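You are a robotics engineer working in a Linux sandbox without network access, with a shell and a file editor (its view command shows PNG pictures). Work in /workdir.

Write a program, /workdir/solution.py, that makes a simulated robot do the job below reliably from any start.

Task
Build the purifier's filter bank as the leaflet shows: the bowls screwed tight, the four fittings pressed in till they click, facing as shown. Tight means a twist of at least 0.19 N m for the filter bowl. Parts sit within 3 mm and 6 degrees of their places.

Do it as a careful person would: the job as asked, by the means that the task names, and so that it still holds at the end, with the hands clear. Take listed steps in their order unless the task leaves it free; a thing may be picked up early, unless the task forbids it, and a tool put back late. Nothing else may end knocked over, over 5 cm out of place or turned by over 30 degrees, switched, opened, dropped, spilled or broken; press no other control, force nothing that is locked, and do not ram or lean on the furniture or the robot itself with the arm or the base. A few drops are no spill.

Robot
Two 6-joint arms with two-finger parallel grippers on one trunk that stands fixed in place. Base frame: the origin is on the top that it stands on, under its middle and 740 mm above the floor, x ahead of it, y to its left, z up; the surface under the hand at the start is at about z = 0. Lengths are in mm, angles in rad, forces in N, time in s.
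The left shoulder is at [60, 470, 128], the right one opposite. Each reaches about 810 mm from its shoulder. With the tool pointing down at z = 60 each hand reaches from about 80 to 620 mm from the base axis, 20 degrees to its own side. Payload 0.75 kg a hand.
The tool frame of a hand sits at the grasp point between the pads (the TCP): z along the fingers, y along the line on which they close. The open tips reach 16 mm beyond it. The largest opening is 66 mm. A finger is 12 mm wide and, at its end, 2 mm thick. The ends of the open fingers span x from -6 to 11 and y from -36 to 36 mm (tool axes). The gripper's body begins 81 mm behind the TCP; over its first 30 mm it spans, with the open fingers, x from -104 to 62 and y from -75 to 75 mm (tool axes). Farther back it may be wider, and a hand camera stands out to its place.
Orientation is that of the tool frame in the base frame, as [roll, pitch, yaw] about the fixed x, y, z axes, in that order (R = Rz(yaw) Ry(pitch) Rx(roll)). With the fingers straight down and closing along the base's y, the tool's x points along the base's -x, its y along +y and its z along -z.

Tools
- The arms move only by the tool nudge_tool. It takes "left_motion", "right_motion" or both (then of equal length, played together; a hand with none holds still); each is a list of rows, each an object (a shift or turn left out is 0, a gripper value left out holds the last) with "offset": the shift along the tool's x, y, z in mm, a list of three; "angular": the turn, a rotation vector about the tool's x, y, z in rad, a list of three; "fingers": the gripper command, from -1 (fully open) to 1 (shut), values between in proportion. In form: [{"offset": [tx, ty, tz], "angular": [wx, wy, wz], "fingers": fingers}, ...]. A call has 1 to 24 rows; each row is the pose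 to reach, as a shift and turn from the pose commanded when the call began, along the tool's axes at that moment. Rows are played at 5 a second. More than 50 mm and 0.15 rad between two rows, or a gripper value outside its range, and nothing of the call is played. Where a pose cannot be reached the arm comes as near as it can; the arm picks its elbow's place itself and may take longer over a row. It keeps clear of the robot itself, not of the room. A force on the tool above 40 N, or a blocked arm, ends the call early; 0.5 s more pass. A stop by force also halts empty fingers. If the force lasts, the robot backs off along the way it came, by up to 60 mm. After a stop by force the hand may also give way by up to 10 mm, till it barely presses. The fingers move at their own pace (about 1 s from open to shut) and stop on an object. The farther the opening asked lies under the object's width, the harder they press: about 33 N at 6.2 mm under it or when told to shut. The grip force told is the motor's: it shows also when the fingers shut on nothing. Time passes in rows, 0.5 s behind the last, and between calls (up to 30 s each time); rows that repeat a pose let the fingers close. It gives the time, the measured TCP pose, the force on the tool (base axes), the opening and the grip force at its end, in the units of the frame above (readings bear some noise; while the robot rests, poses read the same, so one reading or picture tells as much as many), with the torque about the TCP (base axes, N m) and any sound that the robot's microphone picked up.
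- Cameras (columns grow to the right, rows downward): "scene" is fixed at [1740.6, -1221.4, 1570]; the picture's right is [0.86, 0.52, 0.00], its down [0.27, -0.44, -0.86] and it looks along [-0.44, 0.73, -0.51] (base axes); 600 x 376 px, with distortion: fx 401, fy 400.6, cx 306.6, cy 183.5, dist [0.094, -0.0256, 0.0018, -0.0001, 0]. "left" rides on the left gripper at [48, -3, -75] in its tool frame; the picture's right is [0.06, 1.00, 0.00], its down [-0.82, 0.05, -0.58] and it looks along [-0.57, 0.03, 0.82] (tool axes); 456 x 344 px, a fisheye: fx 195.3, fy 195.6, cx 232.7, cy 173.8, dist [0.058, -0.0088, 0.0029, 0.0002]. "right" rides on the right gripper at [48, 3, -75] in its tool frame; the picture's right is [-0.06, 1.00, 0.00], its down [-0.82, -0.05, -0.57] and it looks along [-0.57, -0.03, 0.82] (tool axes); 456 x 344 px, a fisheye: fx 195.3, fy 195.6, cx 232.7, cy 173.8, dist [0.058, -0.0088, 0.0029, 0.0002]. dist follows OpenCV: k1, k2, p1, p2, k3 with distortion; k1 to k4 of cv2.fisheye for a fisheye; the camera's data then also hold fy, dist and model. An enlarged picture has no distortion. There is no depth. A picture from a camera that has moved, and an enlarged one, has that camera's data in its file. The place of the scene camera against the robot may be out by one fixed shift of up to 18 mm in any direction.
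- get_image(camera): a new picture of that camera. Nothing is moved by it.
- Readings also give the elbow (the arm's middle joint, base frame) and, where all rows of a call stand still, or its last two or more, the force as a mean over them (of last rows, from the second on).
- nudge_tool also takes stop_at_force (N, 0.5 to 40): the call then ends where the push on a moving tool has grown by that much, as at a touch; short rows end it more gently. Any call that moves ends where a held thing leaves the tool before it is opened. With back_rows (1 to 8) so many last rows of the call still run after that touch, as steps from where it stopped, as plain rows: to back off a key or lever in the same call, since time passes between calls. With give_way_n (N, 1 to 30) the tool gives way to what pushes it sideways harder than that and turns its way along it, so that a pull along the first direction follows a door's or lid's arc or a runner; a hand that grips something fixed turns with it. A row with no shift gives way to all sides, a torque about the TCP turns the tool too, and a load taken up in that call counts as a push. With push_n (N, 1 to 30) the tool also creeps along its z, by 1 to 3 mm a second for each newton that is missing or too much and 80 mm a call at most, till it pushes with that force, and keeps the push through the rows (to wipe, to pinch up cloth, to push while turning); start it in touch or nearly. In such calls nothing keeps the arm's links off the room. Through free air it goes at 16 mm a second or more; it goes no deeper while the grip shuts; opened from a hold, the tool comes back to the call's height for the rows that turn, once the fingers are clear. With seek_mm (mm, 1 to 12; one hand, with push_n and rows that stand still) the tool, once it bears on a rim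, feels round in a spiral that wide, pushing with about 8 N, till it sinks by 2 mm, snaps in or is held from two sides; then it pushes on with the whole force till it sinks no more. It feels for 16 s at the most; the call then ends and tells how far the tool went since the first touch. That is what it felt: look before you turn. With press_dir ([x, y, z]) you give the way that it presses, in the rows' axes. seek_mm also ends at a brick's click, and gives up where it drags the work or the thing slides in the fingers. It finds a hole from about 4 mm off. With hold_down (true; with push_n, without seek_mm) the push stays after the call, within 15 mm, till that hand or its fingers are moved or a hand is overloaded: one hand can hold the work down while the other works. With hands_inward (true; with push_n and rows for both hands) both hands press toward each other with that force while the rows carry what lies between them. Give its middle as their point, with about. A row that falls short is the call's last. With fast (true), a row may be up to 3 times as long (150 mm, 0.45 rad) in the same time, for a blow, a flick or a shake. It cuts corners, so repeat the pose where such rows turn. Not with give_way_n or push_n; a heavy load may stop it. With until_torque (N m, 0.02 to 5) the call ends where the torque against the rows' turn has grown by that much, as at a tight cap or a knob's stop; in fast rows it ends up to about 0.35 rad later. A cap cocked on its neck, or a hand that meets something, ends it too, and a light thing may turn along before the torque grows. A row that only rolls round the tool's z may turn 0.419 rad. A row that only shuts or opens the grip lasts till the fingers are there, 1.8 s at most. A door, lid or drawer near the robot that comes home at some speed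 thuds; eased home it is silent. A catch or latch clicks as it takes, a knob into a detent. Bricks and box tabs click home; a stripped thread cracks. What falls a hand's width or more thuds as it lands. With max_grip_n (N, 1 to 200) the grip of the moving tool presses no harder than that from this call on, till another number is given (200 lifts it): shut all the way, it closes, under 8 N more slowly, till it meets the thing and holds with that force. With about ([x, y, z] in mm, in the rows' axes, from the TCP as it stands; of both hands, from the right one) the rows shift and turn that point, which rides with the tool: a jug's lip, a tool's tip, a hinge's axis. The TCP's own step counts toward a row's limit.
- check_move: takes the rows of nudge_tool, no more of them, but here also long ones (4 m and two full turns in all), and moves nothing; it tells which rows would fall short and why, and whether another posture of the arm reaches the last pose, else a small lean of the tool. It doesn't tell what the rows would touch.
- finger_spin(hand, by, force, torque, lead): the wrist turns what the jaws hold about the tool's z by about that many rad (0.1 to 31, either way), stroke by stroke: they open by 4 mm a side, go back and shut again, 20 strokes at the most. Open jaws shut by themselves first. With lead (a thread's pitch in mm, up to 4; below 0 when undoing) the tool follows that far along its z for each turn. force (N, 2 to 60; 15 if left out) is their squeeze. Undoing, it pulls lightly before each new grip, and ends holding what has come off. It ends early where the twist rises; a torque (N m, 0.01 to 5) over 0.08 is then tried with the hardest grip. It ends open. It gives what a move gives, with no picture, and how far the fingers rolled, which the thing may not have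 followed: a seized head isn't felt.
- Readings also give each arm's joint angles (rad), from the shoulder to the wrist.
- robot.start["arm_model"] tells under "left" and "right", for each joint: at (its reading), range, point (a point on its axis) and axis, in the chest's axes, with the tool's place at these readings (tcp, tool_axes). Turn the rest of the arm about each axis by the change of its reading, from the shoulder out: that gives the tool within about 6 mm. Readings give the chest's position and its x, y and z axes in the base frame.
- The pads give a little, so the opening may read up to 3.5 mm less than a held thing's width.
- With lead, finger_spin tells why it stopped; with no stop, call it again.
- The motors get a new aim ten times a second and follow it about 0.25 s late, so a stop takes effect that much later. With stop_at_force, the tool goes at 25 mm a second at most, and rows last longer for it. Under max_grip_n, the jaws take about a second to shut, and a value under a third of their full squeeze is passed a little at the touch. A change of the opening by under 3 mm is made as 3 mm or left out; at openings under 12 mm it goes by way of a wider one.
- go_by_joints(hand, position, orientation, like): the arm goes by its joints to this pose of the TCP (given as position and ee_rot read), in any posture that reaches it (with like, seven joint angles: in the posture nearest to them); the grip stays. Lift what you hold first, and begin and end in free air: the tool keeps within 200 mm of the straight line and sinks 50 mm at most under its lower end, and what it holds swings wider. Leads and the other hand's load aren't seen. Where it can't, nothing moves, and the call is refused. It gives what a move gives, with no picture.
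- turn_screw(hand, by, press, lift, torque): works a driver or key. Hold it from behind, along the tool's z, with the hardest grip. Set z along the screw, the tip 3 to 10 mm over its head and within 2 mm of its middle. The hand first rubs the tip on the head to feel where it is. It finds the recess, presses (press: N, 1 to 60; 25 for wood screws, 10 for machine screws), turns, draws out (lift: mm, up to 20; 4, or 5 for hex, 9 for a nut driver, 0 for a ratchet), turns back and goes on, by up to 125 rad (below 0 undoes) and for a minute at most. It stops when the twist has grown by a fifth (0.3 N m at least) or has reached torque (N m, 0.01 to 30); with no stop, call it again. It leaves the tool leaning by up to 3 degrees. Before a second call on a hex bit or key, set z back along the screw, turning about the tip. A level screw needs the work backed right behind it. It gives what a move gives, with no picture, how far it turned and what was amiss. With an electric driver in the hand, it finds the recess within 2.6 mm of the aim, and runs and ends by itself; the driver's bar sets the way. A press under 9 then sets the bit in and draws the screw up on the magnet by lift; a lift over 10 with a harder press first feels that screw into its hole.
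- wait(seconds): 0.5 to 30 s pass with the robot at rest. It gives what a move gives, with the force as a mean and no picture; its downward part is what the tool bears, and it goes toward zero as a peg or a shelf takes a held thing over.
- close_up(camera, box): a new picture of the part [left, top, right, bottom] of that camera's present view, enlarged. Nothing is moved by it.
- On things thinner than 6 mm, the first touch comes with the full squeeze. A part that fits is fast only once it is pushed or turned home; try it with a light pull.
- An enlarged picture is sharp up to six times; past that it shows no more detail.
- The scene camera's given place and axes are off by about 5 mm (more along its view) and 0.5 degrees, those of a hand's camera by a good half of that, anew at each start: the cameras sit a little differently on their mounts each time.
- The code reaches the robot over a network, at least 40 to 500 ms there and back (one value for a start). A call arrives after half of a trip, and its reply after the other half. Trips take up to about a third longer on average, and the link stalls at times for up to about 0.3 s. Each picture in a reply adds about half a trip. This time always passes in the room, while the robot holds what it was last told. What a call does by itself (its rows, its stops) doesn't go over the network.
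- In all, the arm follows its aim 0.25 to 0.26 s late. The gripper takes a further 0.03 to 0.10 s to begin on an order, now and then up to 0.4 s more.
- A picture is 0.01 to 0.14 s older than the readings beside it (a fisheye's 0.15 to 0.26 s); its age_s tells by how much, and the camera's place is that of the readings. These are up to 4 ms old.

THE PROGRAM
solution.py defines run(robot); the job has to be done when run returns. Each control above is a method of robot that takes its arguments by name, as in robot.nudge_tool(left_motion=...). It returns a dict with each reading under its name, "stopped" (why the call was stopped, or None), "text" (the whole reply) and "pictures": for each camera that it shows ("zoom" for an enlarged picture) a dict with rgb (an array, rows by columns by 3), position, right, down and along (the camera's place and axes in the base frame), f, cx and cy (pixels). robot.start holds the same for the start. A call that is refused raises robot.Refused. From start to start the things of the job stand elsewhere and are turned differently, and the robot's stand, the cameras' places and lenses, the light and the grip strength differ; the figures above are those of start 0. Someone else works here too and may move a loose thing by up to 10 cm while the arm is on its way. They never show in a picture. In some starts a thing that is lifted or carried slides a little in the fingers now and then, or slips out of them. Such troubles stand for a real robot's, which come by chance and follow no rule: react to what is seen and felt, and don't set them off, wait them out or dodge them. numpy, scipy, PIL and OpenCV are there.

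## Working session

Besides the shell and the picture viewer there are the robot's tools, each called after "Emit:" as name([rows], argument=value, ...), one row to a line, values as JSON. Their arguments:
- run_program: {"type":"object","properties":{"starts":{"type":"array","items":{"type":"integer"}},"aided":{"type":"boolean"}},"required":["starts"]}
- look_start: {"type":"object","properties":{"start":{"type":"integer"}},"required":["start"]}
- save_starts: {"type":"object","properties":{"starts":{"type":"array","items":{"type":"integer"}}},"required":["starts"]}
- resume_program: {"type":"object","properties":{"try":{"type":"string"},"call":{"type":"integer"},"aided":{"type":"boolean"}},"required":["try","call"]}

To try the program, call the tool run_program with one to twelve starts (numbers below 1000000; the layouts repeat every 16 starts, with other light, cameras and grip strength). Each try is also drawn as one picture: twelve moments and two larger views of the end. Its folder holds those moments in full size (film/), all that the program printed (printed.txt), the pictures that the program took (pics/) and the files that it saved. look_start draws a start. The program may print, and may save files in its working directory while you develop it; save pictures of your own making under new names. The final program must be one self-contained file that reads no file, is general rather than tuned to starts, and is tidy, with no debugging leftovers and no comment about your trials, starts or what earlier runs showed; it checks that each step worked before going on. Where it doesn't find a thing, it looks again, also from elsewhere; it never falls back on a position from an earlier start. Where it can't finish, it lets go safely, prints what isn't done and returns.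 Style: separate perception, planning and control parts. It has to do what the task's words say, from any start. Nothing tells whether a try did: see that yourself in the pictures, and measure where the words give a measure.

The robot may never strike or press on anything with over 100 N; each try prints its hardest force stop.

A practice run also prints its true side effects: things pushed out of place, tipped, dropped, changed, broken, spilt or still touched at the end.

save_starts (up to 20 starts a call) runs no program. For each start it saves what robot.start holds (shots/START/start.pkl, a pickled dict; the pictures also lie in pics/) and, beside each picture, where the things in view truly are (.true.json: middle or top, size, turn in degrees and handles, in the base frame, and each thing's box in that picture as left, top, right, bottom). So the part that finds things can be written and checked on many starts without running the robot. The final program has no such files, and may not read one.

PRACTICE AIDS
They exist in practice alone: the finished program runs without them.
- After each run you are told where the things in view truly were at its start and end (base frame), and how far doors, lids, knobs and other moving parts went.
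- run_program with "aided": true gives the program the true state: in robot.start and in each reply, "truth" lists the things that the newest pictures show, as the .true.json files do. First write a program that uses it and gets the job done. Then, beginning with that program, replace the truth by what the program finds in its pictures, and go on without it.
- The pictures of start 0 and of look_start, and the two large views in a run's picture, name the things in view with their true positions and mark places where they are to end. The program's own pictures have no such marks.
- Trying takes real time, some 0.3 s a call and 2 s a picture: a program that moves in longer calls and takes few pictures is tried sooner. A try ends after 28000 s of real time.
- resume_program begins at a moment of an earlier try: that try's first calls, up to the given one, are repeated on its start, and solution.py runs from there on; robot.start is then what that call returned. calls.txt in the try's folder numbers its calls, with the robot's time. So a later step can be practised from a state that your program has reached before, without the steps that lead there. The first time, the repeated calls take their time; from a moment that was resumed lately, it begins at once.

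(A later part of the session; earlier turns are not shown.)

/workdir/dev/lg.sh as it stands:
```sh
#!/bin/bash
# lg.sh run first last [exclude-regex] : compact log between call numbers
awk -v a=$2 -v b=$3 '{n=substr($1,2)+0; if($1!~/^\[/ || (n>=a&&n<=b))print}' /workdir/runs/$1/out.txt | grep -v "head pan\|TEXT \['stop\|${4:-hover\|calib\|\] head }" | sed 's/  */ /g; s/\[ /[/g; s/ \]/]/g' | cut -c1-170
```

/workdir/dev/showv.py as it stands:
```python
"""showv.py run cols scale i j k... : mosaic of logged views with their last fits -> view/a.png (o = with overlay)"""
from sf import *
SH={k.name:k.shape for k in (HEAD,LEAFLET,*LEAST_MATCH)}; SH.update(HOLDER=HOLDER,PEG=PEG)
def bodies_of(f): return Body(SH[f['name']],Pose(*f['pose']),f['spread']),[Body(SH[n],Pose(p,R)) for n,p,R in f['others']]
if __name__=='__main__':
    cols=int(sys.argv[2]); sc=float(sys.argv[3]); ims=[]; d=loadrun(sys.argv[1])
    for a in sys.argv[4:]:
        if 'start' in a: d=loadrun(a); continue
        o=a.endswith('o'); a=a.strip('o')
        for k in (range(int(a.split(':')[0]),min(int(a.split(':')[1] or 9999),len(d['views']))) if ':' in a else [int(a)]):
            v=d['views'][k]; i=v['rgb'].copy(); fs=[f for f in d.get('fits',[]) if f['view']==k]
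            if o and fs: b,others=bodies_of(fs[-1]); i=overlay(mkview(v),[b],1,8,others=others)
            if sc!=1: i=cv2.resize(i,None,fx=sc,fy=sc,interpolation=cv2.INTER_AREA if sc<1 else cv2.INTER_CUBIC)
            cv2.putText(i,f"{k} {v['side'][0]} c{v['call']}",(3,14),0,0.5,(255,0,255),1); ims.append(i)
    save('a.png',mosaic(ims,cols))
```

View /workdir/view/a.png

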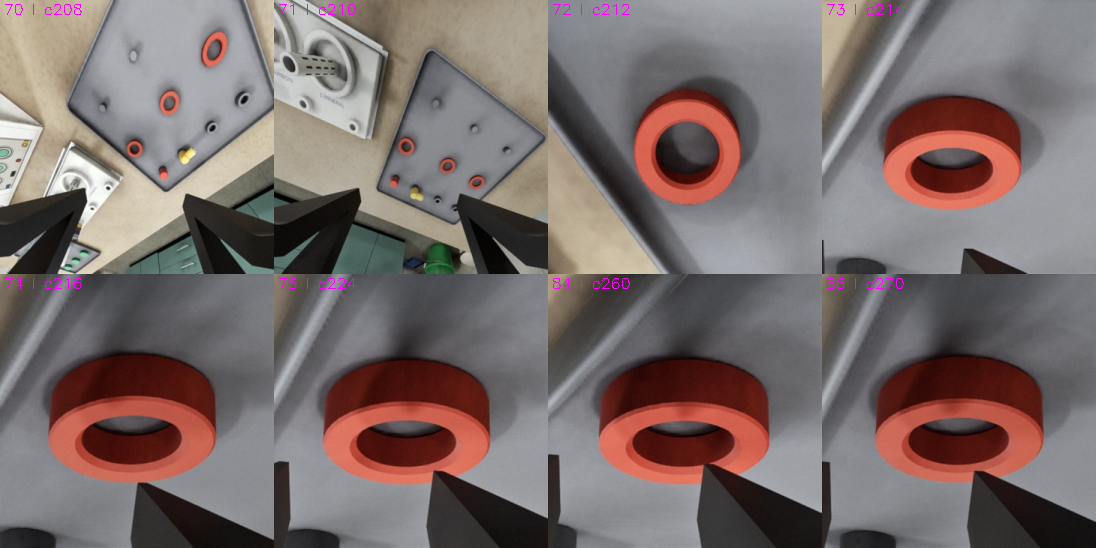

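```bash
cd /workdir; cat src/60_planning.py
```

```text
# ======================================================================================
# Planning
# ======================================================================================

BACK_OFF = 55.0   # how far a hand stands back along its axis before and after a grasp
HOVER = 13.0      # how far a part stands over its seat while it is looked at
LIFT = 32.0       # how far a part is raised straight up from where it stood
LEAST_ROOM, TIGHT_ROOM = 1.0, -1.0   # the room to spare round a hand as a rule, and at a pinch
WORKING_X = 405.0


class Room:
    """The space that some bodies take up."""

    def __init__(self, bodies):
        solids = [(*body.pose.at([a, b]), radius) for body in bodies for a, b, radius in body.shape.solids]
        a, b, self.radii = (np.array(column) for column in zip(*solids, (-Z * 999, -Z * 998, 0)))
        self.starts, self.axes, self.lengths = a, unit(b - a), np.linalg.norm(b - a, axis=1)
        faces = [np.c_[f[:, :3] @ body.pose.R.T, f[:, 3] - f[:, :3] @ body.pose.R.T @ body.pose.p]
                 for body in bodies for f in body.shape.faces] + [np.array([[0, 0, 1, 999]])]
        self.faces, self.firsts = np.vstack(faces), np.cumsum([0] + [len(f) for f in faces[:-1]])

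    def distances(self, points):
        heights = points @ self.axes.T - (self.starts * self.axes).sum(1)
        squares = (points ** 2).sum(1)[:, None] - 2 * points @ self.starts.T + (self.starts ** 2).sum(1)
        radial = np.sqrt(np.maximum(squares - heights ** 2, 0)) - self.radii
        axial = np.maximum(-heights, heights - self.lengths) - 0.6
        rounds = np.maximum(radial, axial)
        rounds = np.where((radial > 0) & (axial > 0), np.hypot(radial, axial), rounds)
        blocks = np.maximum.reduceat(points @ self.faces[:, :3].T + self.faces[:, 3], self.firsts, axis=1)
        return np.minimum(rounds.min(1), blocks.min(1))

    def hand_clearance(self, tool, opening):
        points, needs = hand_points(round(opening))
        return float((self.distances(tool.at(points)) - needs).min())

    def clearance(self, arm, tool, opening, floor=TRAY_RIM, load=None):
        """The least room round an arm and its load; that round its links counts half. The fingertips
        may go down to a floor, which is known well; all else keeps above a tray's rim round that floor."""
        points, needs = hand_points(round(opening))
        heights = tool.at(points)[:, 2] - needs - np.where(points[:, 2] > -12, floor - 3, min(floor + 8, TRAY_RIM))
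        links, radii = arm.kinematics.links(tool)
        least = min(self.hand_clearance(tool, opening), heights.min(), (self.distances(links) - radii).min() / 2,
                    links[-1, 2] - 60)
        if load:
            skin = (tool @ load.hold).at(load.part.kind.shape.skin)
            least = min(least, self.distances(skin).min(), skin[:, 2].min() - TRAY_RIM)
        return float(least)


def posture_cost(arm, tool):
    """How awkward a pose is for an arm, without bound where it cannot be taken."""
    kinematics = arm.kinematics
    stretch = kinematics.stretch(tool)
    if stretch > 594:
        return np.inf
    q = arm.model.readings(tool)
    if q[4] < 0.3 or np.any(q < kinematics.LOW + 0.08) or np.any(q > kinematics.HIGH - 0.08):
        return np.inf
    return (max(stretch - 545, 0) / 25) ** 2 + (q[3] / 1.6) ** 2 + (q[5] / 2.5) ** 2 + (max(0.7 - q[4], 0) / 0.4) ** 2


def crowding_cost(clearance, least=LEAST_ROOM):
    return np.inf if clearance < least else (max(9 - clearance, 0) / 3.3) ** 2


def backed(tool, distance=BACK_OFF):
    return tool.shifted(-distance * tool.axis)


def clear_of(kind, tool):
    """The poses by which a hand leaves a part. From a seal, the fingers first go straight up."""
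    return [tool.shifted(Z * 9), backed(tool.shifted(Z * 9), BACK_OFF - 9)] if kind is SEAL else [backed(tool)]


def opened(width, stand):
    """The opening with which a part is met or left: narrow on the crowded head, else wide."""
    return min(width + (9 if stand.seat else 15), FULL_OPENING)


def cheapest(options, further_cost):
    """Of pairs of first cost and option, the pair that is least once a further cost is added."""
    best = (np.inf, None)
    for cost, option in sorted(options, key=lambda pair: pair[0]):
        if cost >= best[0]:
            break
        best = min(best, (cost + further_cost(option), option), key=lambda pair: pair[0])
    return best


@dataclass(eq=False)
class Stand:
    """Where a part stands or is to stand: poses that are as good as each other, how far it goes
    straight up from there to get clear, and its seat if that is on the head. A final stand is
    one at which it is pressed home."""

    poses: list
    rise: float = LIFT
    seat: tuple = None
    final: bool = False


@dataclass
class Move:
    """One carry of a part: the arm, the pose to which its grasp refers, and where the part goes."""

    cost: float
    arm: Arm = None
    part: Part = None
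    pose: Pose = None
    grasp: Grasp = None
    target: Stand = None


class Planner:
    """Chooses grasps, postures and paths that keep the arms clear of the world and of each other."""

    REGRASP_COST = 5.0

    def __init__(self, world, arms):
        self.world, self.arms, self.least_room = world, arms, LEAST_ROOM

    def other(self, arm):
        return self.arms[1 - self.arms.index(arm)]

    def room(self, but=None):
        return Room(self.world.bodies(but))

    def room_with_other_arm(self, arm):
        other = self.other(arm)
        elbow, wrist = other.kinematics.chain(other.kinematics.inverse(other.tool))[2][2:4]
        bodies = [Body(hand_shape(round(other.opening)), other.tool), Body(Shape(solids=[(elbow, wrist, 42)]), Pose())]
        return Room(self.world.bodies() + bodies)

    # -- stands --------------------------------------------------------------------------

    def stand_of(self, part):
        rise = part.kind.entries[0] + HOVER - part.pose.p[2] if part.seat else LIFT
        return Stand(part.kind.alike(self.world.pose_of(part)), rise, part.seat)

    def stand_on(self, kind, seat, final=True, yaw=None):
        z = TUBE_TOP + 5 if kind is SEAL else LOOSE if kind.clicks and not final else kind.home
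        pose = self.world.head @ upright((*seat, z), (kind.facing or 0.0) if yaw is None else yaw)
        return Stand(kind.alike(pose), kind.entries[0] + HOVER - z, seat, final)

    def stations(self, part):
        """The stands at which a part can be put down to be taken again in another way."""
        kind, world, yaws = part.kind, self.world, np.arange(0, 360, 30) * DEG
        taken = [other.seat for other in world.parts if other is not part]
        seats = [seat for seat in (PORTS if kind.clicks else SOCKETS if kind is TUBE else []) if seat not in taken]
        stands = [self.stand_on(kind, seat, False, yaw) for seat in ([part.seat] if part.clicked else seats)
                  for yaw in (yaws + 15 * DEG if kind.facing is not None else [0.0])]
        if part.clicked:
            return stands
        points = world.clearings + list(world.head.at([(112, y, 0) for y in (-30, 0, 30, 60)]))
        poses = [Pose(point) for point in points if kind.radius > 15]
        if part.pose and part.pose.axis[2] < 0.7:
            poses += [part.pose.turned_about(part.pose.at(kind.middle), Z * yaw) for yaw in yaws[1:]]
        if not kind.clicks:
            poses += [upright(point, yaw) @ pose for point in world.clearings for yaw in yaws for pose in kind.lying(0)]
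        room = self.room(part)
        return stands + [Stand(kind.alike(pose)) for pose in poses if room.distances(pose.at(kind.shape.skin)).min() > 8]

    # -- picking and placing -------------------------------------------------------------

    def access(self, arm, kind, stand, grasp, room, least_room):
        """The cost of the best way for an arm to be at a stand with a grasp, and the part's pose then."""
        floor = min(stand.poses[0].at(kind.shape.skin)[:, 2].min() - 1, TRAY_RIM)

        def postures(pose):
            tool = pose @ grasp.tool
            cost = posture_cost(arm, tool) if tool.axis[2] < -0.3 else np.inf
            if cost < np.inf:
                cost = max(cost, posture_cost(arm, backed(tool)), posture_cost(arm, tool.shifted(Z * stand.rise)))
            return cost

        def crowding(pose):
            tool, least = pose @ grasp.tool, np.inf
            steps = [(backed(tool, d), opened(grasp.width, stand)) for d in (0, 18, 36, BACK_OFF)]
            steps += [(tool.shifted(Z * z), grasp.width) for z in np.linspace(0, stand.rise, int(stand.rise / 25) + 2)]
            for step, opening in steps:
                least = min(least, room.clearance(arm, step, opening, floor))
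                if least < least_room:
                    break
            return crowding_cost(least, least_room)

        return cheapest([(postures(pose), pose) for pose in stand.poses], crowding)

    def pushing(self, part):
        """The best way to push a seal down its tube."""
        world, kind = self.world, part.kind
        room = Room([Body(LEAFLET.shape, world.leaflet)]
                    + [world.body_of(other) for other in world.parts if other.pose and other.seat != part.seat])
        stand = Stand(kind.alike(world.head @ upright((*part.seat, kind.home))), TUBE_TOP + HOVER - kind.home, part.seat)
        askew = part.pose.axis[2] < np.cos(6 * DEG)
        pushes = SEAL_SLIDES if part.pose.p[2] > SLID + (-1 if askew else 4) else SEAL_PRESSES
        ways = [(*self.access(arm, kind, stand, push, room, self.least_room), arm, push)
                for arm, push in product(self.arms, pushes)]
        cost, pose, arm, push = min(ways, key=lambda way: way[0] + way[3].cost)
        return Move(cost, arm, part, pose, push, stand) if cost < np.inf else Move(cost)

    def route(self, part, target):
        """The first carry of the best way to get a part to a stand, straight or by a station."""
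        kind, room, source = part.kind, self.room(part), self.stand_of(part)
        ways = list(product(self.arms, kind.grasps))

        @lru_cache(None)
        def access(stand, arm, grasp):
            return self.access(arm, kind, stand, grasp, room, self.least_room)

        def carry(start, end, bound):
            """The best arm and grasp from one stand to another, the first of which is weighed first."""
            options = [(grasp.cost + access(start, arm, grasp)[0], (arm, grasp)) for arm, grasp in ways]
            return cheapest([option for option in options if option[0] < bound], lambda way: access(end, *way)[0])

        (cost, way), end = carry(source, target, np.inf), target
        if cost > self.REGRASP_COST:
            for station in self.stations(part):
                first, first_way = carry(source, station, cost - self.REGRASP_COST)
                if first < np.inf:
                    total = self.REGRASP_COST + first + carry(target, station, cost - self.REGRASP_COST - first)[0]
                    if total < cost:
                        cost, way, end = total, first_way, station
        if cost == np.inf:
            return Move(cost)
        arm, grasp = way
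        return Move(cost, arm, part, access(source, arm, grasp)[1], grasp, end)

    def landing(self, arm, stands):
        """Of some stands, the one at which an arm best puts down its load, and the load's pose there."""
        load, room = arm.load, self.room()
        grasp = Grasp(load.hold.inverse(), load.width)
        options = [(*self.access(arm, load.part.kind, stand, grasp, room, TIGHT_ROOM), stand) for stand in stands]
        cost, pose, stand = min(options, key=lambda option: option[0], default=(np.inf, None, None))
        return (stand, pose) if cost < np.inf else None

    # -- shifting the head ---------------------------------------------------------------

    def forks(self, goal, world=None):
        """For each arm a way to straddle the head so that it can be slid to a pose, or None."""
        world = world or self.world
        start = world.head
        heads = [start.twisted(start.twist_to(goal) * share) for share in np.linspace(0, 1, 5)]
        rooms = [Room(world.with_head_at(head).bodies()) for head in heads]
        choice = WALL_FORKS + (BOWL_FORKS if all(world.is_done(BOWL, seat) for seat in SOCKETS) else [])
        found = []
        for arm in self.arms:
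            def crowding(fork):
                steps = [(room, head @ fork.tool) for room, head in zip(rooms, heads)]
                steps += [(room, backed(tool, d)) for room, tool in (steps[0], steps[-1]) for d in (25, BACK_OFF)]
                return crowding_cost(min(room.clearance(arm, tool, fork.width) for room, tool in steps))

            options = [(fork.cost + max(posture_cost(arm, backed(head @ fork.tool, d))
                                        for head, d in product((start, goal), (0, BACK_OFF))), fork)
                       for fork in choice if fork.tool.p[1] * arm.sign > 0]
            found.append(cheapest(options, crowding)[1])
        return found if all(found) else None

    def working_place(self):
        """The nearest place to the robot, down to where both arms reach all seats well, to which the
        head can be slid without touching the leaflet, and from which it can be slid back once built."""
        head, leaflet = self.world.head, Room([Body(LEAFLET.shape, self.world.leaflet)])
        built = copy(self.world)
        built.parts = [Part(kind, upright((*seat, kind.home), kind.facing or 0.0), seat, True) for kind, seat in STEPS]
        back = np.linspace((WALL_X - 2, -150, 2), (WALL_X - 2, 150, 2), 16)
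        for x in np.arange(min(WORKING_X, head.p[0]), head.p[0] + 1, 5):
            goal = upright((x, head.p[1], 0))
            if leaflet.distances(goal.at(back)).min() > 10 and self.forks(goal) and self.forks(goal, built):
                return goal
        return head

    # -- screwing ------------------------------------------------------------------------

    def stroke(self, part):
        """The best arm and grasp for turning a bowl, with the yaws between which it can swing. The
        steeper the hand stands, the better it feels the twist."""
        room, best = self.room(part), (np.inf, None)
        for arm, grasp in product(self.arms, grasps((0, 0, 97), 53, [0], (0, 8, 15, 22, 30, 40), 6.0)):
            toward = bearing(self.world.pose_of(part).p - arm.kinematics.shoulder) - self.world.head.yaw

            def fits(yaw):
                tools = [self.world.head @ upright((*part.seat, z), yaw) @ grasp.tool for z in (BOWL.home, THREAD_START)]
                return (all(posture_cost(arm, tool) < 2.6 for tool in [*tools, backed(tools[1])])
                        and room.clearance(arm, tools[0], FULL_OPENING) > 4)

            ends = [list(takewhile(fits, toward + way * np.arange(0, 126, 5) * DEG))[-1:] for way in (1, -1)]
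            if all(ends) and ends[0][0] - ends[1][0] > 0.5:
                (first,), (last,) = ends
                best = min(best, (3.0 / (first - last) + 2.5 * lean_of(grasp.tool), (arm, grasp, first, last)),
                           key=lambda pair: pair[0])
        return best[1]

    # -- paths ---------------------------------------------------------------------------

    def path(self, arm, goal, opening):
        """Joint readings, one a row, that take an arm to a pose: straight up, across by the
        joints and straight down, as low as leaves enough room."""
        room, start = self.room_with_other_arm(arm), arm.tool
        opening = max(opening, arm.opening)

        def clearance(tool):
            return room.clearance(arm, tool, opening, load=arm.load)

        ends = [(tool.p, clearance(tool)) for tool in (start, goal)]
        best = (-np.inf, None, None)
        for height, middle in product((0, 110, 150, 190, 240, 300), (False, True)):
            vias = [within_reach(arm, tool.shifted(Z * max(height - tool.p[2], 0))) for tool in (start, goal)]
            if middle:
                halfway = (vias[0].p + vias[1].p) / 2
                vias.insert(1, within_reach(arm, vias[0].twisted(vias[0].twist_to(vias[1]) / 2).shifted(
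                    Z * 30 + X * max(420 - halfway[0], 0))))
            qs = arm.line(start, vias[0], arm.FAST)
            for a, b in zip(vias, vias[1:]):
                qs += arm.arc(a, b)
            qs += arm.line(vias[-1], goal, arm.FAST)
            if any(q[4] < 0.15 or np.any(q < arm.kinematics.LOW) or np.any(q > arm.kinematics.HIGH) for q in qs):
                continue
            tools = [arm.model.tool(q) for q in in_steps(qs, 2)]
            found = np.array([clearance(tool) for tool in tools])
            wanted = [min([18] + [free + 0.25 * np.linalg.norm(tool.p - p) for p, free in ends]) for tool in tools]
            spare = (found - wanted).min()
            if spare > -1.5:
                return qs
            best = max(best, (spare, found.min(), qs), key=lambda option: option[0])
        if best[2] is None or best[1] < min(2, *(free - 1 for _, free in ends)):
            raise Trouble(f"the {arm.side} arm has no clear way")
        return best[2]


def in_steps(qs, count):
    return qs[:1] + [a + (b - a) * (i + 1) / count for a, b in zip(qs, qs[1:]) for i in range(count)]


def parking(arm):
    return Pose((330, arm.sign * 440, 290), tool_axes(0, 0.1))


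def viewpoint(arm, target, distance, heading=0.0, lean=0.2, roll=0.0):
    """A pose from which a hand points at a target, leaning further where it has to reach."""
    for lean in np.arange(lean, 1.15, 0.03):
        axes = tool_axes(bearing(target - arm.kinematics.shoulder) + arm.sign * heading, lean) @ turn(-Z * arm.sign * roll)
        tool = Pose(target - axes[:, 2] * distance, axes)
        if arm.kinematics.stretch(tool) < 580:
            break
    return within_reach(arm, tool)


def within_reach(arm, tool, stretch=594.0):
    """A pose drawn toward the shoulder till the arm reaches it."""
    while arm.kinematics.stretch(tool) > stretch:
        tool = tool.shifted(4 * unit((arm.kinematics.shoulder - tool.p + arm.kinematics.HAND * tool.axis) * [1, 1, 0.1]))
    return tool
```

```bash
cd /workdir; bash dev/lg.sh 027_start55 1180 1290 | head -70
```

```text
[1181 1994s] TRY red stopper 0 1.2 [0.1 2.2 -3.1] F [1.4, -1.3, 1.6]
[1182 1995s] low 35.08137626964436 [0.8 0.5 36.] F [-0.8, 0.6, -1.5]
[1183 1997s] push 0.0 [0.6 3.6 27.1] lag 3.1 aside [0. 0.] F [2.1, -0.2, 2.3] 16.5 
[1184 1998s] push 1.4 [-1.4 0.9 22.9] lag -1.1 aside [-0.3 -1.8] F [6.6, -1.6, 7.1] 16.5 
[1185 2000s] push 0.9 [-1.3 1. 22.9] lag 2.0 aside [0.4 -2.3] F [6.7, 1.5, 10.1] 16.5 
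[1186 2002s] push 6.9 [-1.4 1. 22.8] lag 1.9 aside [1.1 -2.8] F [10.0, -0.8, 16.5] 16.5 
[1187 2004s] push 12.9 [-2. -0.7 22.6] lag 1.7 aside [1.8 -3.3] F [4.0, 0.9, 15.2] 16.5 
[1188 2005s] push 18.9 [-2.1 -0.5 22.1] lag 1.5 aside [2.8 -2.9] F [-1.6, 5.3, 23.0] 16.5 
[1189 2007s] push 24.9 [-1.1 -0.8 16.1] lag -4.0 aside [3.9 -2.6] F [0.9, 2.6, 27.6] 16.5 
[1194 2012s] fit red stopper 313 0 100 0.26 [-0.5 0.1 5.1 -0.6 -0.4 0.] match 0.0
[1194 2012s] fit red stopper 313 1 119 0.27 [-0.3 1.5 -3.8 -3.9 -10. 0.] match 0.0
[1194 2012s] seated red stopper 313 None
[1197 2019s] fit red stopper 315 0 62 0.32 [-0.5 -0.2 -1.6 0.3 -0.4 0.] match 0.0
[1197 2019s] fit red stopper 315 1 89 0.57 [0.3 1.4 2.4 -11.4 -11.9 -0.] match 0.0
[1197 2019s] seated red stopper 315 None
[1200 2025s] fit red stopper 317 0 62 0.23 [-0.1 0.5 -1.8 -0.5 0.1 -0.] match 0.0
[1200 2025s] fit red stopper 317 1 84 0.51 [1.2 -0.2 0.3 -1.3 -17.8 -0.] match 0.0
[1200 2025s] seated red stopper 317 None
[1203 2032s] fit red stopper 319 0 60 0.32 [1.1 0.7 -3.4 -0.6 0.9 0.] match 0.0
[1203 2032s] fit red stopper 319 1 78 0.42 [0.1 0.7 7.6 -8.5 -3.5 -0.] match 0.0
[1203 2032s] seated red stopper 319 None
[1203 2032s] PRINT While fitting the red stopper: the red stopper is not where it should be.
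[1206 2036s] fit red stopper 321 0 95 0.23 [-1.1 0.4 -3.2 -0.4 -0.2 -0.] match 0.0
[1206 2036s] fit red stopper 321 1 92 0.58 [-0.3 -0.3 4.4 -13.5 -11.9 -0.] match 0.0
[1206 2036s] seated red stopper 321 None
[1209 2040s] fit red stopper 323 0 95 0.23 [-0.6 1. -3. -0.3 -0. -0.] match 0.0
[1209 2040s] fit red stopper 323 1 92 0.58 [0.4 0.6 2.1 -0.2 -17.6 -0.] match 0.0
[1209 2040s] seated red stopper 323 None
[1212 2046s] fit red stopper 325 0 93 0.28 [-0.1 1. -4.1 -0.6 -0.6 0.] match 0.0
[1212 2046s] fit red stopper 325 1 91 0.46 [0.8 0.5 3.2 -16.8 -7.3 0.] match 0.0
[1212 2046s] seated red stopper 325 None
[1216 2054s] found red stopper 1 [((0.34), ([541., 156., 6.]), (1.0))]
[1218 2058s] fit red stopper 328 0 97 0.37 [3.4 2.8 -1.3 -0. 0.1 0.] match 0.41
[1218 2058s] loose red stopper 328 None
[1220 2062s] fit red stopper 329 0 96 0.39 [1. -1.6 0. 0.3 0. 0.] match 0.32
[1220 2062s] loose red stopper 329 None
[1222 2066s] fit red stopper 330 0 96 0.36 [4.2 5.5 -0.5 -0.3 0.3 0.] match 0.37
[1222 2066s] loose red stopper 330 None
[1222 2066s] found red stopper 1 []
[1226 2074s] found red stopper 1 []
[1230 2082s] found red stopper 1 []
[1234 2090s] found red stopper 1 []
[1238 2099s] found red stopper 1 []
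[1242 2108s] found red stopper 1 []
[1246 2116s] found red stopper 1 []
[1251 2127s] found red stopper 1 []
[1255 2136s] found red stopper 1 []
[1259 2144s] found red stopper 1 []
[1264 2154s] found red stopper 1 []
[1268 2163s] found red stopper 1 []
[1272 2171s] found red stopper 1 []
[1277 2181s] found red stopper 1 []
[1281 2189s] found red stopper 1 []
[1285 2197s] found red stopper 1 []
[1290 2207s] found red stopper 1 []
[1290 2207s] ABORTED
[1290 2207s] real time 6500 cpu 148 pictures 363
```

```bash
cd /workdir; bash dev/lg.sh 027_start55 1155 1182 NONE | head -50; cd dev;  export OMP_NUM_THREADS=1; python3 showv.py 027_start55 4 0.7 304:314o 315 328
```

```text
[1156 1950s] head 303 140 0.46 [4.3 -0.7 -0. 0. -0. -0.3]
[1157 1950s] fit pressure gauge 304 0 141 0.72 [-3.3 -0. 1.4 0. -1.1 0.3] match 0.3
[1157 1950s] seated pressure gauge 304 (([-3.3, -0. , 27.4]), ([-1.1, -0.]), 'yaw', 0.2)
[1157 1950s] === STEP red stopper 41.0 True
[1157 1950s] MOVE 7.1 left [603. 244. 6.] -> (46.1, 41.0) hd/lean [-60, 40]
[1161 1965s] fit red stopper 305 0 133 0.75 [-2.1 2. -0.9 0.1 0.1 0.] match 0.46
[1161 1965s] loose red stopper 305 [-2.1 2. -0.9 0.1 0.1 0.]
[1163 1967s] fit red stopper 306 0 142 0.74 [-0.1 -0.1 0. 0. 0.1 -0.] match 0.43
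[1163 1967s] loose red stopper 306 [-0.1 -0.1 0. 0. 0.1 -0.]
[1167 1974s] at grasp [0.1 0.2 0.2]
[1168 1976s] gripped 16.5 33.2 [0.5 -0.5 0.8]
[1170 1977s] fit red stopper 307 0 148 0.48 [0.5 -0.2 2.8 -1.1 -0.5 -0.] match 0.32
[1170 1977s] fit red stopper 307 1 154 0.48 [1.3 -1.3 1.1 2.1 1. -0.1] match 0.41
[1170 1977s] load red stopper 307 [-2.1 0.3 -1.9 0.1 -1.2 -0.]
[1172 1982s] fit red stopper 308 0 147 0.55 [-0. 0.1 -1.1 -1.3 0.7 0.] match 0.38
[1172 1982s] fit red stopper 308 1 143 0.62 [-4.4 -7.1 -4.8 -0.3 0.8 0.5] match 0.34
[1172 1982s] load red stopper 308 [-3.4 -0.3 9. 0.1 -0.7 -0.7]
[1173 1982s] head 309 76 0.7 [-3.6 0.5 0.1 0. -0. 0.1]
[1175 1985s] fit red stopper 310 0 149 0.54 [-0.2 -0.2 -0.1 -0. 0.2 -0.1] match 0.31
[1175 1985s] fit red stopper 310 1 144 0.57 [0.2 0.5 1.2 -2.4 1. -0.5] match 0.28
[1175 1985s] load red stopper 310 [-0.2 -0.1 0.3 0.2 -0.1 -0.1]
[1176 1985s] head 311 97 0.53 [4.5 -0.7 0.1 0. 0. -0.1]
[1177 1988s] hover 7 [0.4 -2.3 8.]
[1178 1989s] hover 4 [-0.8 0.4 3.5]
[1179 1991s] hover 3 [-0.3 1.7 2.9]
[1180 1992s] hover 3 [-0. -0.8 2.4]
[1181 1994s] TRY red stopper 0 1.2 [0.1 2.2 -3.1] F [1.4, -1.3, 1.6]
[1182 1995s] low 35.08137626964436 [0.8 0.5 36.] F [-0.8, 0.6, -1.5]
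```

View /workdir/view/a.png

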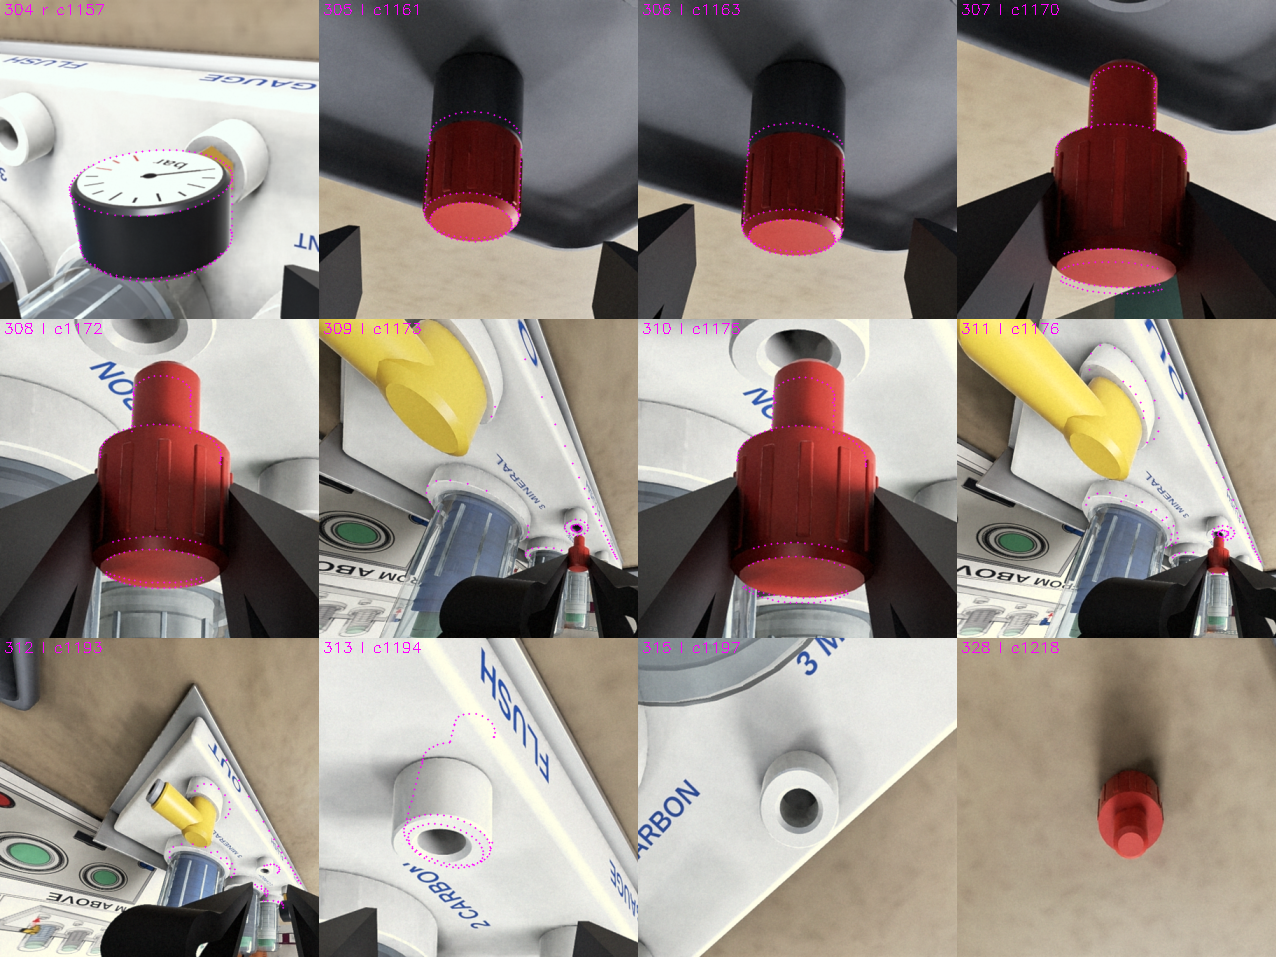

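```bash
cd /workdir; cat dev/recorder.py | head -120; cat dev/sf.py; cat src/30_vision.py
```

```text
import pickle, time, traceback, builtins
np.set_printoptions(suppress=True,linewidth=220,precision=1)
LOG=[]; OUT=open('out.txt','w'); ARMS=[]; VIEWS=[]; FITS=[]; T0=time.time(); NOW=[0.]
def say(*a):
    a=[str(x).replace("np.float64","").replace("array","") for x in a]
    builtins.print(f'[{len(LOG)} {NOW[0]:.0f}s]',*a,file=OUT,flush=True)
note=say
def print(*a):
    say('PRINT',*a)
    if not str(a[0]).startswith('While'): builtins.print(*a)
_call=Link.call
def _logged(self,name,**k):
    t=time.time(); r=_call(self,name,**k); NOW[0]=r.get('time',NOW[0])
    LOG.append((name,k,{a:b for a,b in r.items() if a not in('pictures','text')},{a.side:(a.commanded.p,a.commanded.R) for a in ARMS},time.time()-t))
    if r.get('stopped'): say('STOPPED',name,r['stopped'])
    extra=[l for l in r['text'].split('\n') if l and not l.startswith(('time','left_','right_','chest','left joints','right joints','taken','stops so far','head pan')) and 'times; it has' not in l]
    if extra: say('TEXT',extra)
    return r
Link.call=_logged
_init=Arm.__init__
def _init2(self,*a,**k): _init(self,*a,**k); ARMS.append(self)
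Arm.__init__=_init2
_look=Arm.look
def _look2(self,*a,**k):
    v=_look(self,*a,**k)
    VIEWS.append(dict(call=len(LOG),side=self.side,png=cv2.imencode('.png',np.clip(v.rgb.round(),0,255).astype(np.uint8))[1],f=v.f,cx=v.centre[0],cy=v.centre[1],p=v.pose.p,R=v.pose.R,q=v.q,tool=(v.tool.p,v.tool.R),opening=self.opening,truth=LOG[-1][2].get('truth')))
    v.index=len(VIEWS)-1
    return v
Arm.look=_look2
SHAPES={id(k.shape):k.name for k in (HEAD,LEAFLET,*LEAST_MATCH)}; SHAPES[id(HOLDER)]='HOLDER'; SHAPES[id(PEG)]='PEG'
_locate=locate
def locate(view,body,others=(),*a,**k):
    prior=body.pose; fit=_locate(view,body,others,*a,**k)
    FITS.append(dict(view=view.index,who=traceback.extract_stack(limit=2)[0].name,name=SHAPES.get(id(body.shape)),prior=(prior.p,prior.R),spread=body.spread,pose=(body.pose.p,body.pose.R),count=fit.count,share=fit.share,others=[(SHAPES.get(id(o.shape)),o.pose.p,o.pose.R) for o in others]))
    return fit
def dump():
    pickle.dump(dict(log=LOG,views=VIEWS,fits=FITS,errors={a.side:a.model.errors for a in ARMS},mounts={a.side:(a.model.nominal_mount.p,a.model.nominal_mount.R) for a in ARMS}),open('log.pkl','wb'))
    say('real time',round(time.time()-T0),'cpu',round(time.process_time()),'pictures',len(VIEWS))
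def tr(r,name): return [t for t in r['truth'] if t['name']==name]
# ---- states for resuming
OPT=dict(RESUME=None,STOP_AT=None,MAX_TIME=1e9,MAX_TROUBLES=1e9,PUT_BACK=True)
class Abort(BaseException): pass
JOB=[]
def _p(p): return None if p is None else (p.p,p.R)
def _u(p): return None if p is None else Pose(*p)
def save_state():
    j=JOB[0]; w=j.world; st=j.arms[0].link.robot.start
    pickle.dump(dict(start={k:v for k,v in st.items() if k!='truth'},head=_p(w.head),leaflet=_p(w.leaflet),parts=[(_p(p.pose),p.seat,p.done,p.near,p.clicked,p.turned) for p in w.parts],
        holders=[(b.shape is PEG,_p(b.pose)) for b in w.holders],clearings=w.clearings,home=_p(j.home),working=_p(j.working_place),
        arms=[(a.model.errors,a.sag,_p(a.commanded),a.in_step,a.cast) for a in j.arms]),open(f'state_{len(LOG)+OFFSET[0]}.pkl','wb'))
OFFSET=[0]
def note(*a):
    say(*a)
    if a[0] in ('MOVE','PUSH','stroke'): save_state()
    if a[0]=='=== STEP':
        save_state()
        if OPT['STOP_AT'] and OPT['STOP_AT'] in ' '.join(map(str,a[1:])): raise Abort()
    if NOW[0]>OPT['MAX_TIME']: raise Abort()
_jinit=Job.__init__
def _jinit2(self,robot): _jinit(self,robot); JOB.append(self)
Job.__init__=_jinit2
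class Proxy:
    def __init__(self,robot,start): self._r,self.start=robot,start
    def __getattr__(self,n): return getattr(self._r,n)
def resumed(robot,path):
    s=pickle.load(open('/workdir/runs/'+path,'rb')); j=Job(Proxy(robot,s['start'])); w=j.world
    OFFSET[0]=int(path.split('_')[-1].split('.')[0])
    w.head,w.leaflet,w.clearings,j.home,j.working_place=_u(s['head']),_u(s['leaflet']),s['clearings'],_u(s['home']),_u(s['working'])
    for p,(pose,seat,done,near,*more) in zip(w.parts,s['parts']): p.pose,p.seat,p.done,p.near,p.clicked,p.turned=_u(pose),seat,done,near,*(more or (False,0.))
    w.holders=[Body(PEG if peg else HOLDER,_u(p)) for peg,p in s['holders']]
    for a,(e,sag,c,step,*cast) in zip(j.arms,s["arms"]): a.model.errors,a.sag,a.commanded,a.in_step,a.cast=e,sag,_u(c),step,(cast or [np.zeros(3)])[0]
    j.arms[0].link.call('wait',seconds=0.5)
    return j
def recorded(f):
    def g(robot):
        try:
            if OPT['RESUME']:
                j=resumed(robot,OPT['RESUME'])
                if OPT.get('EXPERIMENT'): OPT['EXPERIMENT'](j)
                else:
                    try: (j.work_through(STEPS),j.persist('checking',j.inspect),j.work_through(STEPS)) if any(p.done for p in j.world.parts) else j.build()
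                    except (Trouble,Hopeless) as t: print(f'Giving up: {t}.')
                    j.tidy_up(); j.report()
            else: f(robot)
        except Abort: say('ABORTED')
        except Exception: say(traceback.format_exc()); builtins.print('EXCEPTION')
        dump()
    return g
"""offline shape fitting"""
import sys,pickle,cv2,numpy as np
sys.path[:0]=['/workdir','/workdir/dev']
from lib import *
from tools import save,mosaic
np.set_printoptions(suppress=True,linewidth=200,precision=2)
def loadrun(r):
    d=pickle.load(open(f'/workdir/runs/{r}/log.pkl','rb'))
    for v in d['views']:
        if 'png' in v: v['rgb']=cv2.imdecode(v['png'],1)
    return d
def mkview(d):
    v=View(d,Pose(d['p'],d['R'])); v.q=d['q']; v.tool=Pose(*d['tool']); v.opening=d['opening']; v.side=d['side']; return v
def overlay(v,bodies,sc=2,spacing=5,col=(255,0,255),others=None,img=None):
    im=cv2.resize(v.rgb.astype(np.uint8),None,fx=sc,fy=sc,interpolation=cv2.INTER_CUBIC) if img is None else img
    for b in bodies:
        p,t=visible_edges(v,b,bodies if others is None else others,spacing)
        for u in v.pixels(p): cv2.circle(im,tuple(np.round((u+.5)*sc-.5).astype(int)),1,col,-1)
    return im
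def shapefit(views,make,params,free,reaches=(14,10,6,4,3,3),sig=0.5):
    """make(params)->(Shape,Pose). free: names. each view gets a small camera shift."""
    params=dict(params); base=[v.pose for v in views]; off=np.zeros((len(views),3))
    def pts(par,k,o,step):
        s,pose=make(par); v=views[k]; eye=pose.local(base[k].p+o)
        return s,pose,eye
    for reach in reaches:
        J=[];r=[];F=[]
        for k,v in enumerate(views):
            v.pose=base[k].shifted(off[k])
            s,pose=make(params); eye=pose.local(v.pose.p)
            step=4*np.linalg.norm(pose.p-v.pose.p)/v.f
            P,T=s.edges(eye,step); keep=~s.hides(P,eye,-0.25); W=pose.at(P); keep&=v.shows(v.pixels(W))
            N=edge_normals(v,W,T@pose.R.T); px=v.pixels(W)
            o,found=nearest_edges(v,px,N,reach)
            cols=[]
            for n in free:
                for h in (1e-3,-1e-3,1e-5):
                    s2,p2=make({**params,n:params[n]+h}); P2,_=s2.edges(p2.local(v.pose.p),step)
                    if len(P2)==len(P): break
                cols.append(((v.pixels(p2.at(P2))-px)*N).sum(1)/h)
            for kk in range(len(views)):
                for a in np.eye(3):
                    cols.append(((v.pixels(W-a*1e-3)-px)*N).sum(1)/1e-3*(kk==k))
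            J.append(np.array(cols).T[keep]); r.append(o[keep]); F.append(found[keep])
        J=np.vstack(J); r=np.concatenate(r); F=np.concatenate(F)
        prior=np.r_[[1/3.**2]*len(free),[1/sig**2]*off.size]; cur=np.r_[np.zeros(len(free)),off.ravel()]
        dx=np.zeros(J.shape[1])
        for sc in np.geomspace(reach/2,max(.5,reach/8),8):
            w=F/(1+((r-J@dx)/sc)**2)
            H=J.T@(w[:,None]*J)+np.diag(prior); dx=np.linalg.solve(H,J.T@(w*r)-prior*cur)
        for n,d in zip(free,dx): params[n]+=d
        off+=dx[len(free):].reshape(-1,3)
    sd=np.sqrt(np.diag(np.linalg.inv(H)))
    for k,v in enumerate(views): v.pose=base[k].shifted(off[k])
    print(' '.join(f'{n}={params[n]:.2f}({s:.2f})' for n,s in zip(free,sd)),'share',round(float((F&(abs(r-J@dx)<1)).mean()),2),'off',off.ravel())
    return params
def tri(views,pix):
    A=np.zeros((3,3));b=np.zeros(3)
    for v,u in zip(views,pix):
        d=v.rays(np.array(u,float)); M=np.eye(3)-np.outer(d,d); A+=M; b+=M@v.pose.p
    p=np.linalg.solve(A,b); return p
_mk=mkview
def mkview(d):
    v=_mk(d)
    for piece in finger_pieces(v.opening,1.5): v.cover(v.tool.at(piece),v.clear)
    return v
def spread_of(*s): return np.diag(s)[:, np.array(s) > 0]
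KINDS={k.name:k for k in (TUBE,SEAL,SEDIMENT,CARBON,MINERAL,CAP,BOWL,INLET,OUTLET,GAUGE,STOPPER)}
KINDS.update({'inlet elbow':INLET,'outlet elbow':OUTLET,'flush stopper':STOPPER})
# ======================================================================================
# Perception: pictures and the fitting of edges
# ======================================================================================


def camera_pose(picture):
    axes = np.array([picture["right"], picture["down"], picture["along"]], float).T
    return Pose(picture["position"], Rotation.from_matrix(axes).as_matrix())


def lens_pixels(picture, pose, points):
    """Where points appear in a camera's own, distorted picture."""
    x, y, z = pose.local(points).T
    k = picture["dist"]
    if picture["model"] == "fisheye":
        radius = np.hypot(x, y) + 1e-9
        angle = np.arctan2(radius, z)
        scale = angle * (1 + sum(k[i] * angle ** (2 * i + 2) for i in range(4))) / radius
    else:
        square = (x * x + y * y) / z ** 2
        scale = (1 + k[0] * square + k[1] * square ** 2) / z
    return np.c_[picture["cx"] + picture["f"] * x * scale, picture["cy"] + picture["fy"] * y * scale]


class View:
    """An undistorted picture and the camera's pose as well as it is known."""

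    def __init__(self, picture, pose, cast=np.zeros(3)):
        self.rgb = np.clip((picture["rgb"] + 10.0) * np.exp(-cast) - 10, 0, 255).astype(np.float32)
        self.f, self.centre = picture["f"], np.array([picture["cx"], picture["cy"]])
        self.pose = pose
        self.clear = np.ones(self.rgb.shape[:2], np.uint8)

    def pixels(self, points):
        local = self.pose.local(points)
        return self.centre + self.f * local[..., :2] / np.maximum(local[..., 2:], 1e-3)

    def rays(self, pixels):
        flat = (np.asarray(pixels, float) - self.centre) / self.f
        return unit(flat @ self.pose.R[:, :2].T + self.pose.axis)

    def on_level(self, pixels, z):
        rays = self.rays(pixels)
        return self.pose.p + rays * (z - self.pose.p[2]) / rays[..., 2:]

    def sample(self, image, pixels):
        """An image's values at a two-dimensional array of pixels."""
        grid = np.clip(pixels, -1e4, 1e4).astype(np.float32)
        return cv2.remap(image, grid[..., 0], grid[..., 1], cv2.INTER_LINEAR, borderMode=cv2.BORDER_REPLICATE)

    def shows(self, pixels):
        """Which pixels lie in the picture and are not covered by the robot's own hand."""
        height, width = self.clear.shape
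        u, v = np.moveaxis(np.clip(np.round(pixels), -1, 1e4).astype(int), -1, 0)
        inside = (u >= 3) & (u < width - 3) & (v >= 3) & (v < height - 3)
        return inside & (self.clear[np.clip(v, 0, height - 1), np.clip(u, 0, width - 1)] > 0)

    def cover(self, corners, mask):
        """Clears a mask within the outline of a convex thing."""
        depth = self.pose.local(corners)[:, 2] - 15
        front, back = depth > 0, depth <= 0
        if front.any():
            share = depth[front, None] / (depth[front, None] - depth[back])
            cuts = corners[front, None] + share[..., None] * (corners[back] - corners[front, None])
            pixels = self.pixels(np.vstack([corners[front], cuts.reshape(-1, 3)]))
            cv2.fillConvexPoly(mask, cv2.convexHull(np.clip(pixels, -3e4, 3e4).astype(np.int32)), 0)


def visible_edges(view, body, others, spacing=8.0):
    """A body's edge points in view, some pixels apart, with their directions."""
    eye = view.pose.p
    step = spacing * np.linalg.norm(body.pose.p - eye) / view.f
    points, tangents = body.shape.edges(body.pose.local(eye), step)
    keep = ~body.shape.hides(points, body.pose.local(eye), -0.25)
    points, tangents = body.pose.at(points[keep]), tangents[keep] @ body.pose.R.T
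    keep = view.shows(view.pixels(points))
    for other in others:
        if other is not body:
            keep &= ~other.shape.hides(other.pose.local(points), other.pose.local(eye), 0.6)
    return points[keep], tangents[keep]


def edge_normals(view, points, tangents):
    along = unit(view.pixels(points + 0.05 * tangents) - view.pixels(points))
    return np.c_[along[:, 1], -along[:, 0]]


def nearest_edges(view, pixels, normals, reach):
    """For each pixel: how far along its normal the likeliest edge lies, and if one does."""
    steps = np.arange(-reach - 3, reach + 4)
    line = pixels[:, None] + steps[None, :, None] * normals[:, None]
    sideways = normals[:, None, ::-1] * [-1, 1]
    profile = np.mean([view.sample(view.rgb, line + k * sideways) for k in range(-2, 3)], axis=0)
    slope = np.linalg.norm(gaussian_filter1d(profile, 1.0, axis=1, order=1), axis=2) / np.sqrt(3)
    before, middle, after = slope[:, :-2], slope[:, 1:-1], slope[:, 2:]
    peak = (middle > before) & (middle >= after) & (middle > 1.8) & (np.abs(steps[1:-1]) <= reach)
    score = peak * np.sqrt(middle) * np.exp(-2.0 * (steps[1:-1] / reach) ** 2)
    best = (np.arange(len(pixels)), score.argmax(1))
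    fraction = 0.5 * (before[best] - after[best]) / (before[best] - 2 * middle[best] + after[best] - 1e-9)
    return steps[1:-1][best[1]] + np.clip(fraction, -1, 1), score[best] > 0


@dataclass
class Fit:
    """How well a body's edges were found: their number in view, the share that was met, the
    squared distance gone in units of the spread, and the information that they give on the pose."""

    count: int = 0
    share: float = 0.0
    surprise: float = 0.0
    information: np.ndarray = field(default_factory=lambda: np.zeros((6, 6)))


def fit_body(view, body, others=(), reaches=(10, 6, 4, 3), prior=None):
    """Moves a body, within its spread about a prior pose, till its edges lie on the picture's."""
    prior = prior or body.pose
    weights = np.linalg.lstsq(body.spread, prior.twist_to(body.pose), rcond=None)[0]
    fit = Fit()
    for reach in reaches:
        points, tangents = visible_edges(view, body, others)
        if len(points) < 8:
            return Fit()
        normals = edge_normals(view, points, tangents)
        offsets, found = nearest_edges(view, view.pixels(points), normals, reach)
        local = view.pose.local(points)
        slope = np.c_[normals, -(normals * local[:, :2]).sum(1) / local[:, 2]] * view.f / local[:, 2:]
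        slope = slope @ view.pose.R.T
        jacobian = np.c_[slope, np.cross(points - body.pose.p, slope)]
        design, change = jacobian @ body.spread, np.zeros(len(weights))
        for scale in np.geomspace(reach / 2, max(0.5, reach / 8), 6):
            trust = found / (1 + ((offsets - design @ change) / scale) ** 2) / 1.5 ** 2
            normal = design.T @ (trust[:, None] * design) + np.eye(len(weights))
            change = np.linalg.solve(normal, design.T @ (trust * offsets) - weights)
        weights = weights + change
        body.pose = prior.twisted(body.spread @ weights)
        met = found & (np.abs(offsets - design @ change) < np.clip(0.2 * view.f / local[:, 2], 1.0, 1.6))
        fit = Fit(len(points), float(met.mean()), weights @ weights, jacobian.T @ (trust[:, None] * jacobian))
    return fit


# --------------------------------------------------------------------------------------
# Finding the head
# --------------------------------------------------------------------------------------

HEAD_AREA = np.array([[240, -330], [760, 330]])


def plan_view(view, area, z, step=1.0):
    """The picture laid flat on a level plane (rows along x), and where it shows that plane."""
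    x, y = np.meshgrid(*(np.arange(low, high, step) for low, high in area.T), indexing="ij")
    pixels = view.pixels(np.stack([x, y, np.full(x.shape, z)], axis=-1))
    return view.sample(cv2.GaussianBlur(view.rgb, (0, 0), 0.8), pixels), view.shows(pixels)


def ring_response(slopes, radius, width):
    """For each cell: how much brighter it gets outward across a ring round that cell."""
    half = int(radius + 3 * width + 1)
    x, y = np.mgrid[-half:half + 1, -half:half + 1]
    distance = np.hypot(x, y) + 1e-6
    ring = np.exp(-0.5 * ((distance - radius) / width) ** 2)
    ring /= ring.sum() * distance
    return sum(cv2.filter2D(slope, -1, (ring * d).astype(np.float32)) for slope, d in zip(slopes, (x, y)))


def head_marks(view):
    """The middles of the collars and ports in the head's frame, and their pixels."""
    flat, shown = plan_view(view, HEAD_AREA, COLLAR_TOP - 1)
    slopes = np.gradient(cv2.GaussianBlur(np.log(flat.min(2) + 30), (0, 0), 1))
    slopes = [slope * shown / (np.hypot(*slopes) + 0.015) for slope in slopes]
    white = cv2.blur(((flat.min(2) > 0.4 * flat.max(2)) & (flat.min(2) > 70)).astype(np.float32), (15, 15))
    scales = (0.92, 1.0, 1.08)
    collars = white * np.max([ring_response(slopes, 26.5 * s, 1.3) - 0.5 * ring_response(slopes, 34 * s, 1.3)
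                              for s in scales], axis=0)
    holes = white * np.clip(ring_response(slopes, 5, 1), 0, 1)
    marks = np.array([(*xy, COLLAR_TOP) for xy in SOCKETS] + [(*xy, PORT_TOP) for xy in PORTS])
    maps = [collars] * 3 + [holes] * 4
    slack = [np.pad(maximum_filter(m, 13), 160) for m in (collars, holes)]
    rows, columns = collars.shape
    best = (-1.0, None)
    for yaw in np.arange(-40, 41, 2) * DEG:
        for scale in scales:
            cells = np.round(scale * marks @ turn(Z * yaw).T)[:, :2].astype(int) + 160
            total = sum(slack[i >= 3][x:x + rows:2, y:y + columns:2] for i, (x, y) in enumerate(cells))
            if total.max() > best[0]:
                best = (total.max(), cells - 160 + 2 * np.array(np.unravel_index(total.argmax(), total.shape)))
    found = []
    for mark, response, cell in zip(marks, maps, best[1]):
        corner = np.maximum(cell - 6, 0)
        patch = response[corner[0]:corner[0] + 13, corner[1]:corner[1] + 13]
        if patch.size and patch.max() > 0.3:
            xy = HEAD_AREA[0] + corner + np.unravel_index(patch.argmax(), patch.shape)
            found.append((mark, view.pixels(np.r_[xy, COLLAR_TOP - 1])))
    return found


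def colour_cast(view, head):
    """The tint that a view gives to the white head: the logarithms of its colours against green."""
    outside = np.ones_like(view.clear)
    view.cover(head.at(list(product((-52, 52), (-128, 128), [DECK]))), outside)
    pixels = cv2.blur(view.rgb, (3, 3))[(outside == 0) & (view.clear > 0)]
    levels = np.log(pixels[(pixels.max(1) < 215) & (pixels.min(1) > 70)] + 10)
    return np.median(levels - levels[:, 1:2], axis=0) if len(levels) > 300 else np.zeros(3)


def find_head(view, others=()):
    """Searches a picture for the head. Gives its body and the fit, or None."""
    found = head_marks(view)
    if len(found) < 5:
        return None
    marks, pixels = (np.array(part) for part in zip(*found))
    flat = view.on_level(pixels, COLLAR_TOP - 1)
    a, b = ((p - p.mean(0))[:, :2] @ [1, 1j] for p in (marks, flat))
    axes = turn(Z * np.angle((b * a.conj()).sum()))
    guess = Pose((flat.mean(0) - axes @ marks.mean(0)) * [1, 1, 0], axes)
    sigmas = np.array([20, 20, 15, 0.08, 0.08, 0.08])
    solved = least_squares(lambda w: np.r_[(view.pixels(guess.twisted(w * sigmas).at(marks)) - pixels).ravel(), 2 * w],
                           np.zeros(6), loss="soft_l1", f_scale=2)
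    body = Body(HEAD.shape, guess.twisted(solved.x * sigmas), np.diag(sigmas / 2))
    return body, fit_body(view, body, others, (8, 6, 4, 3, 3))
```

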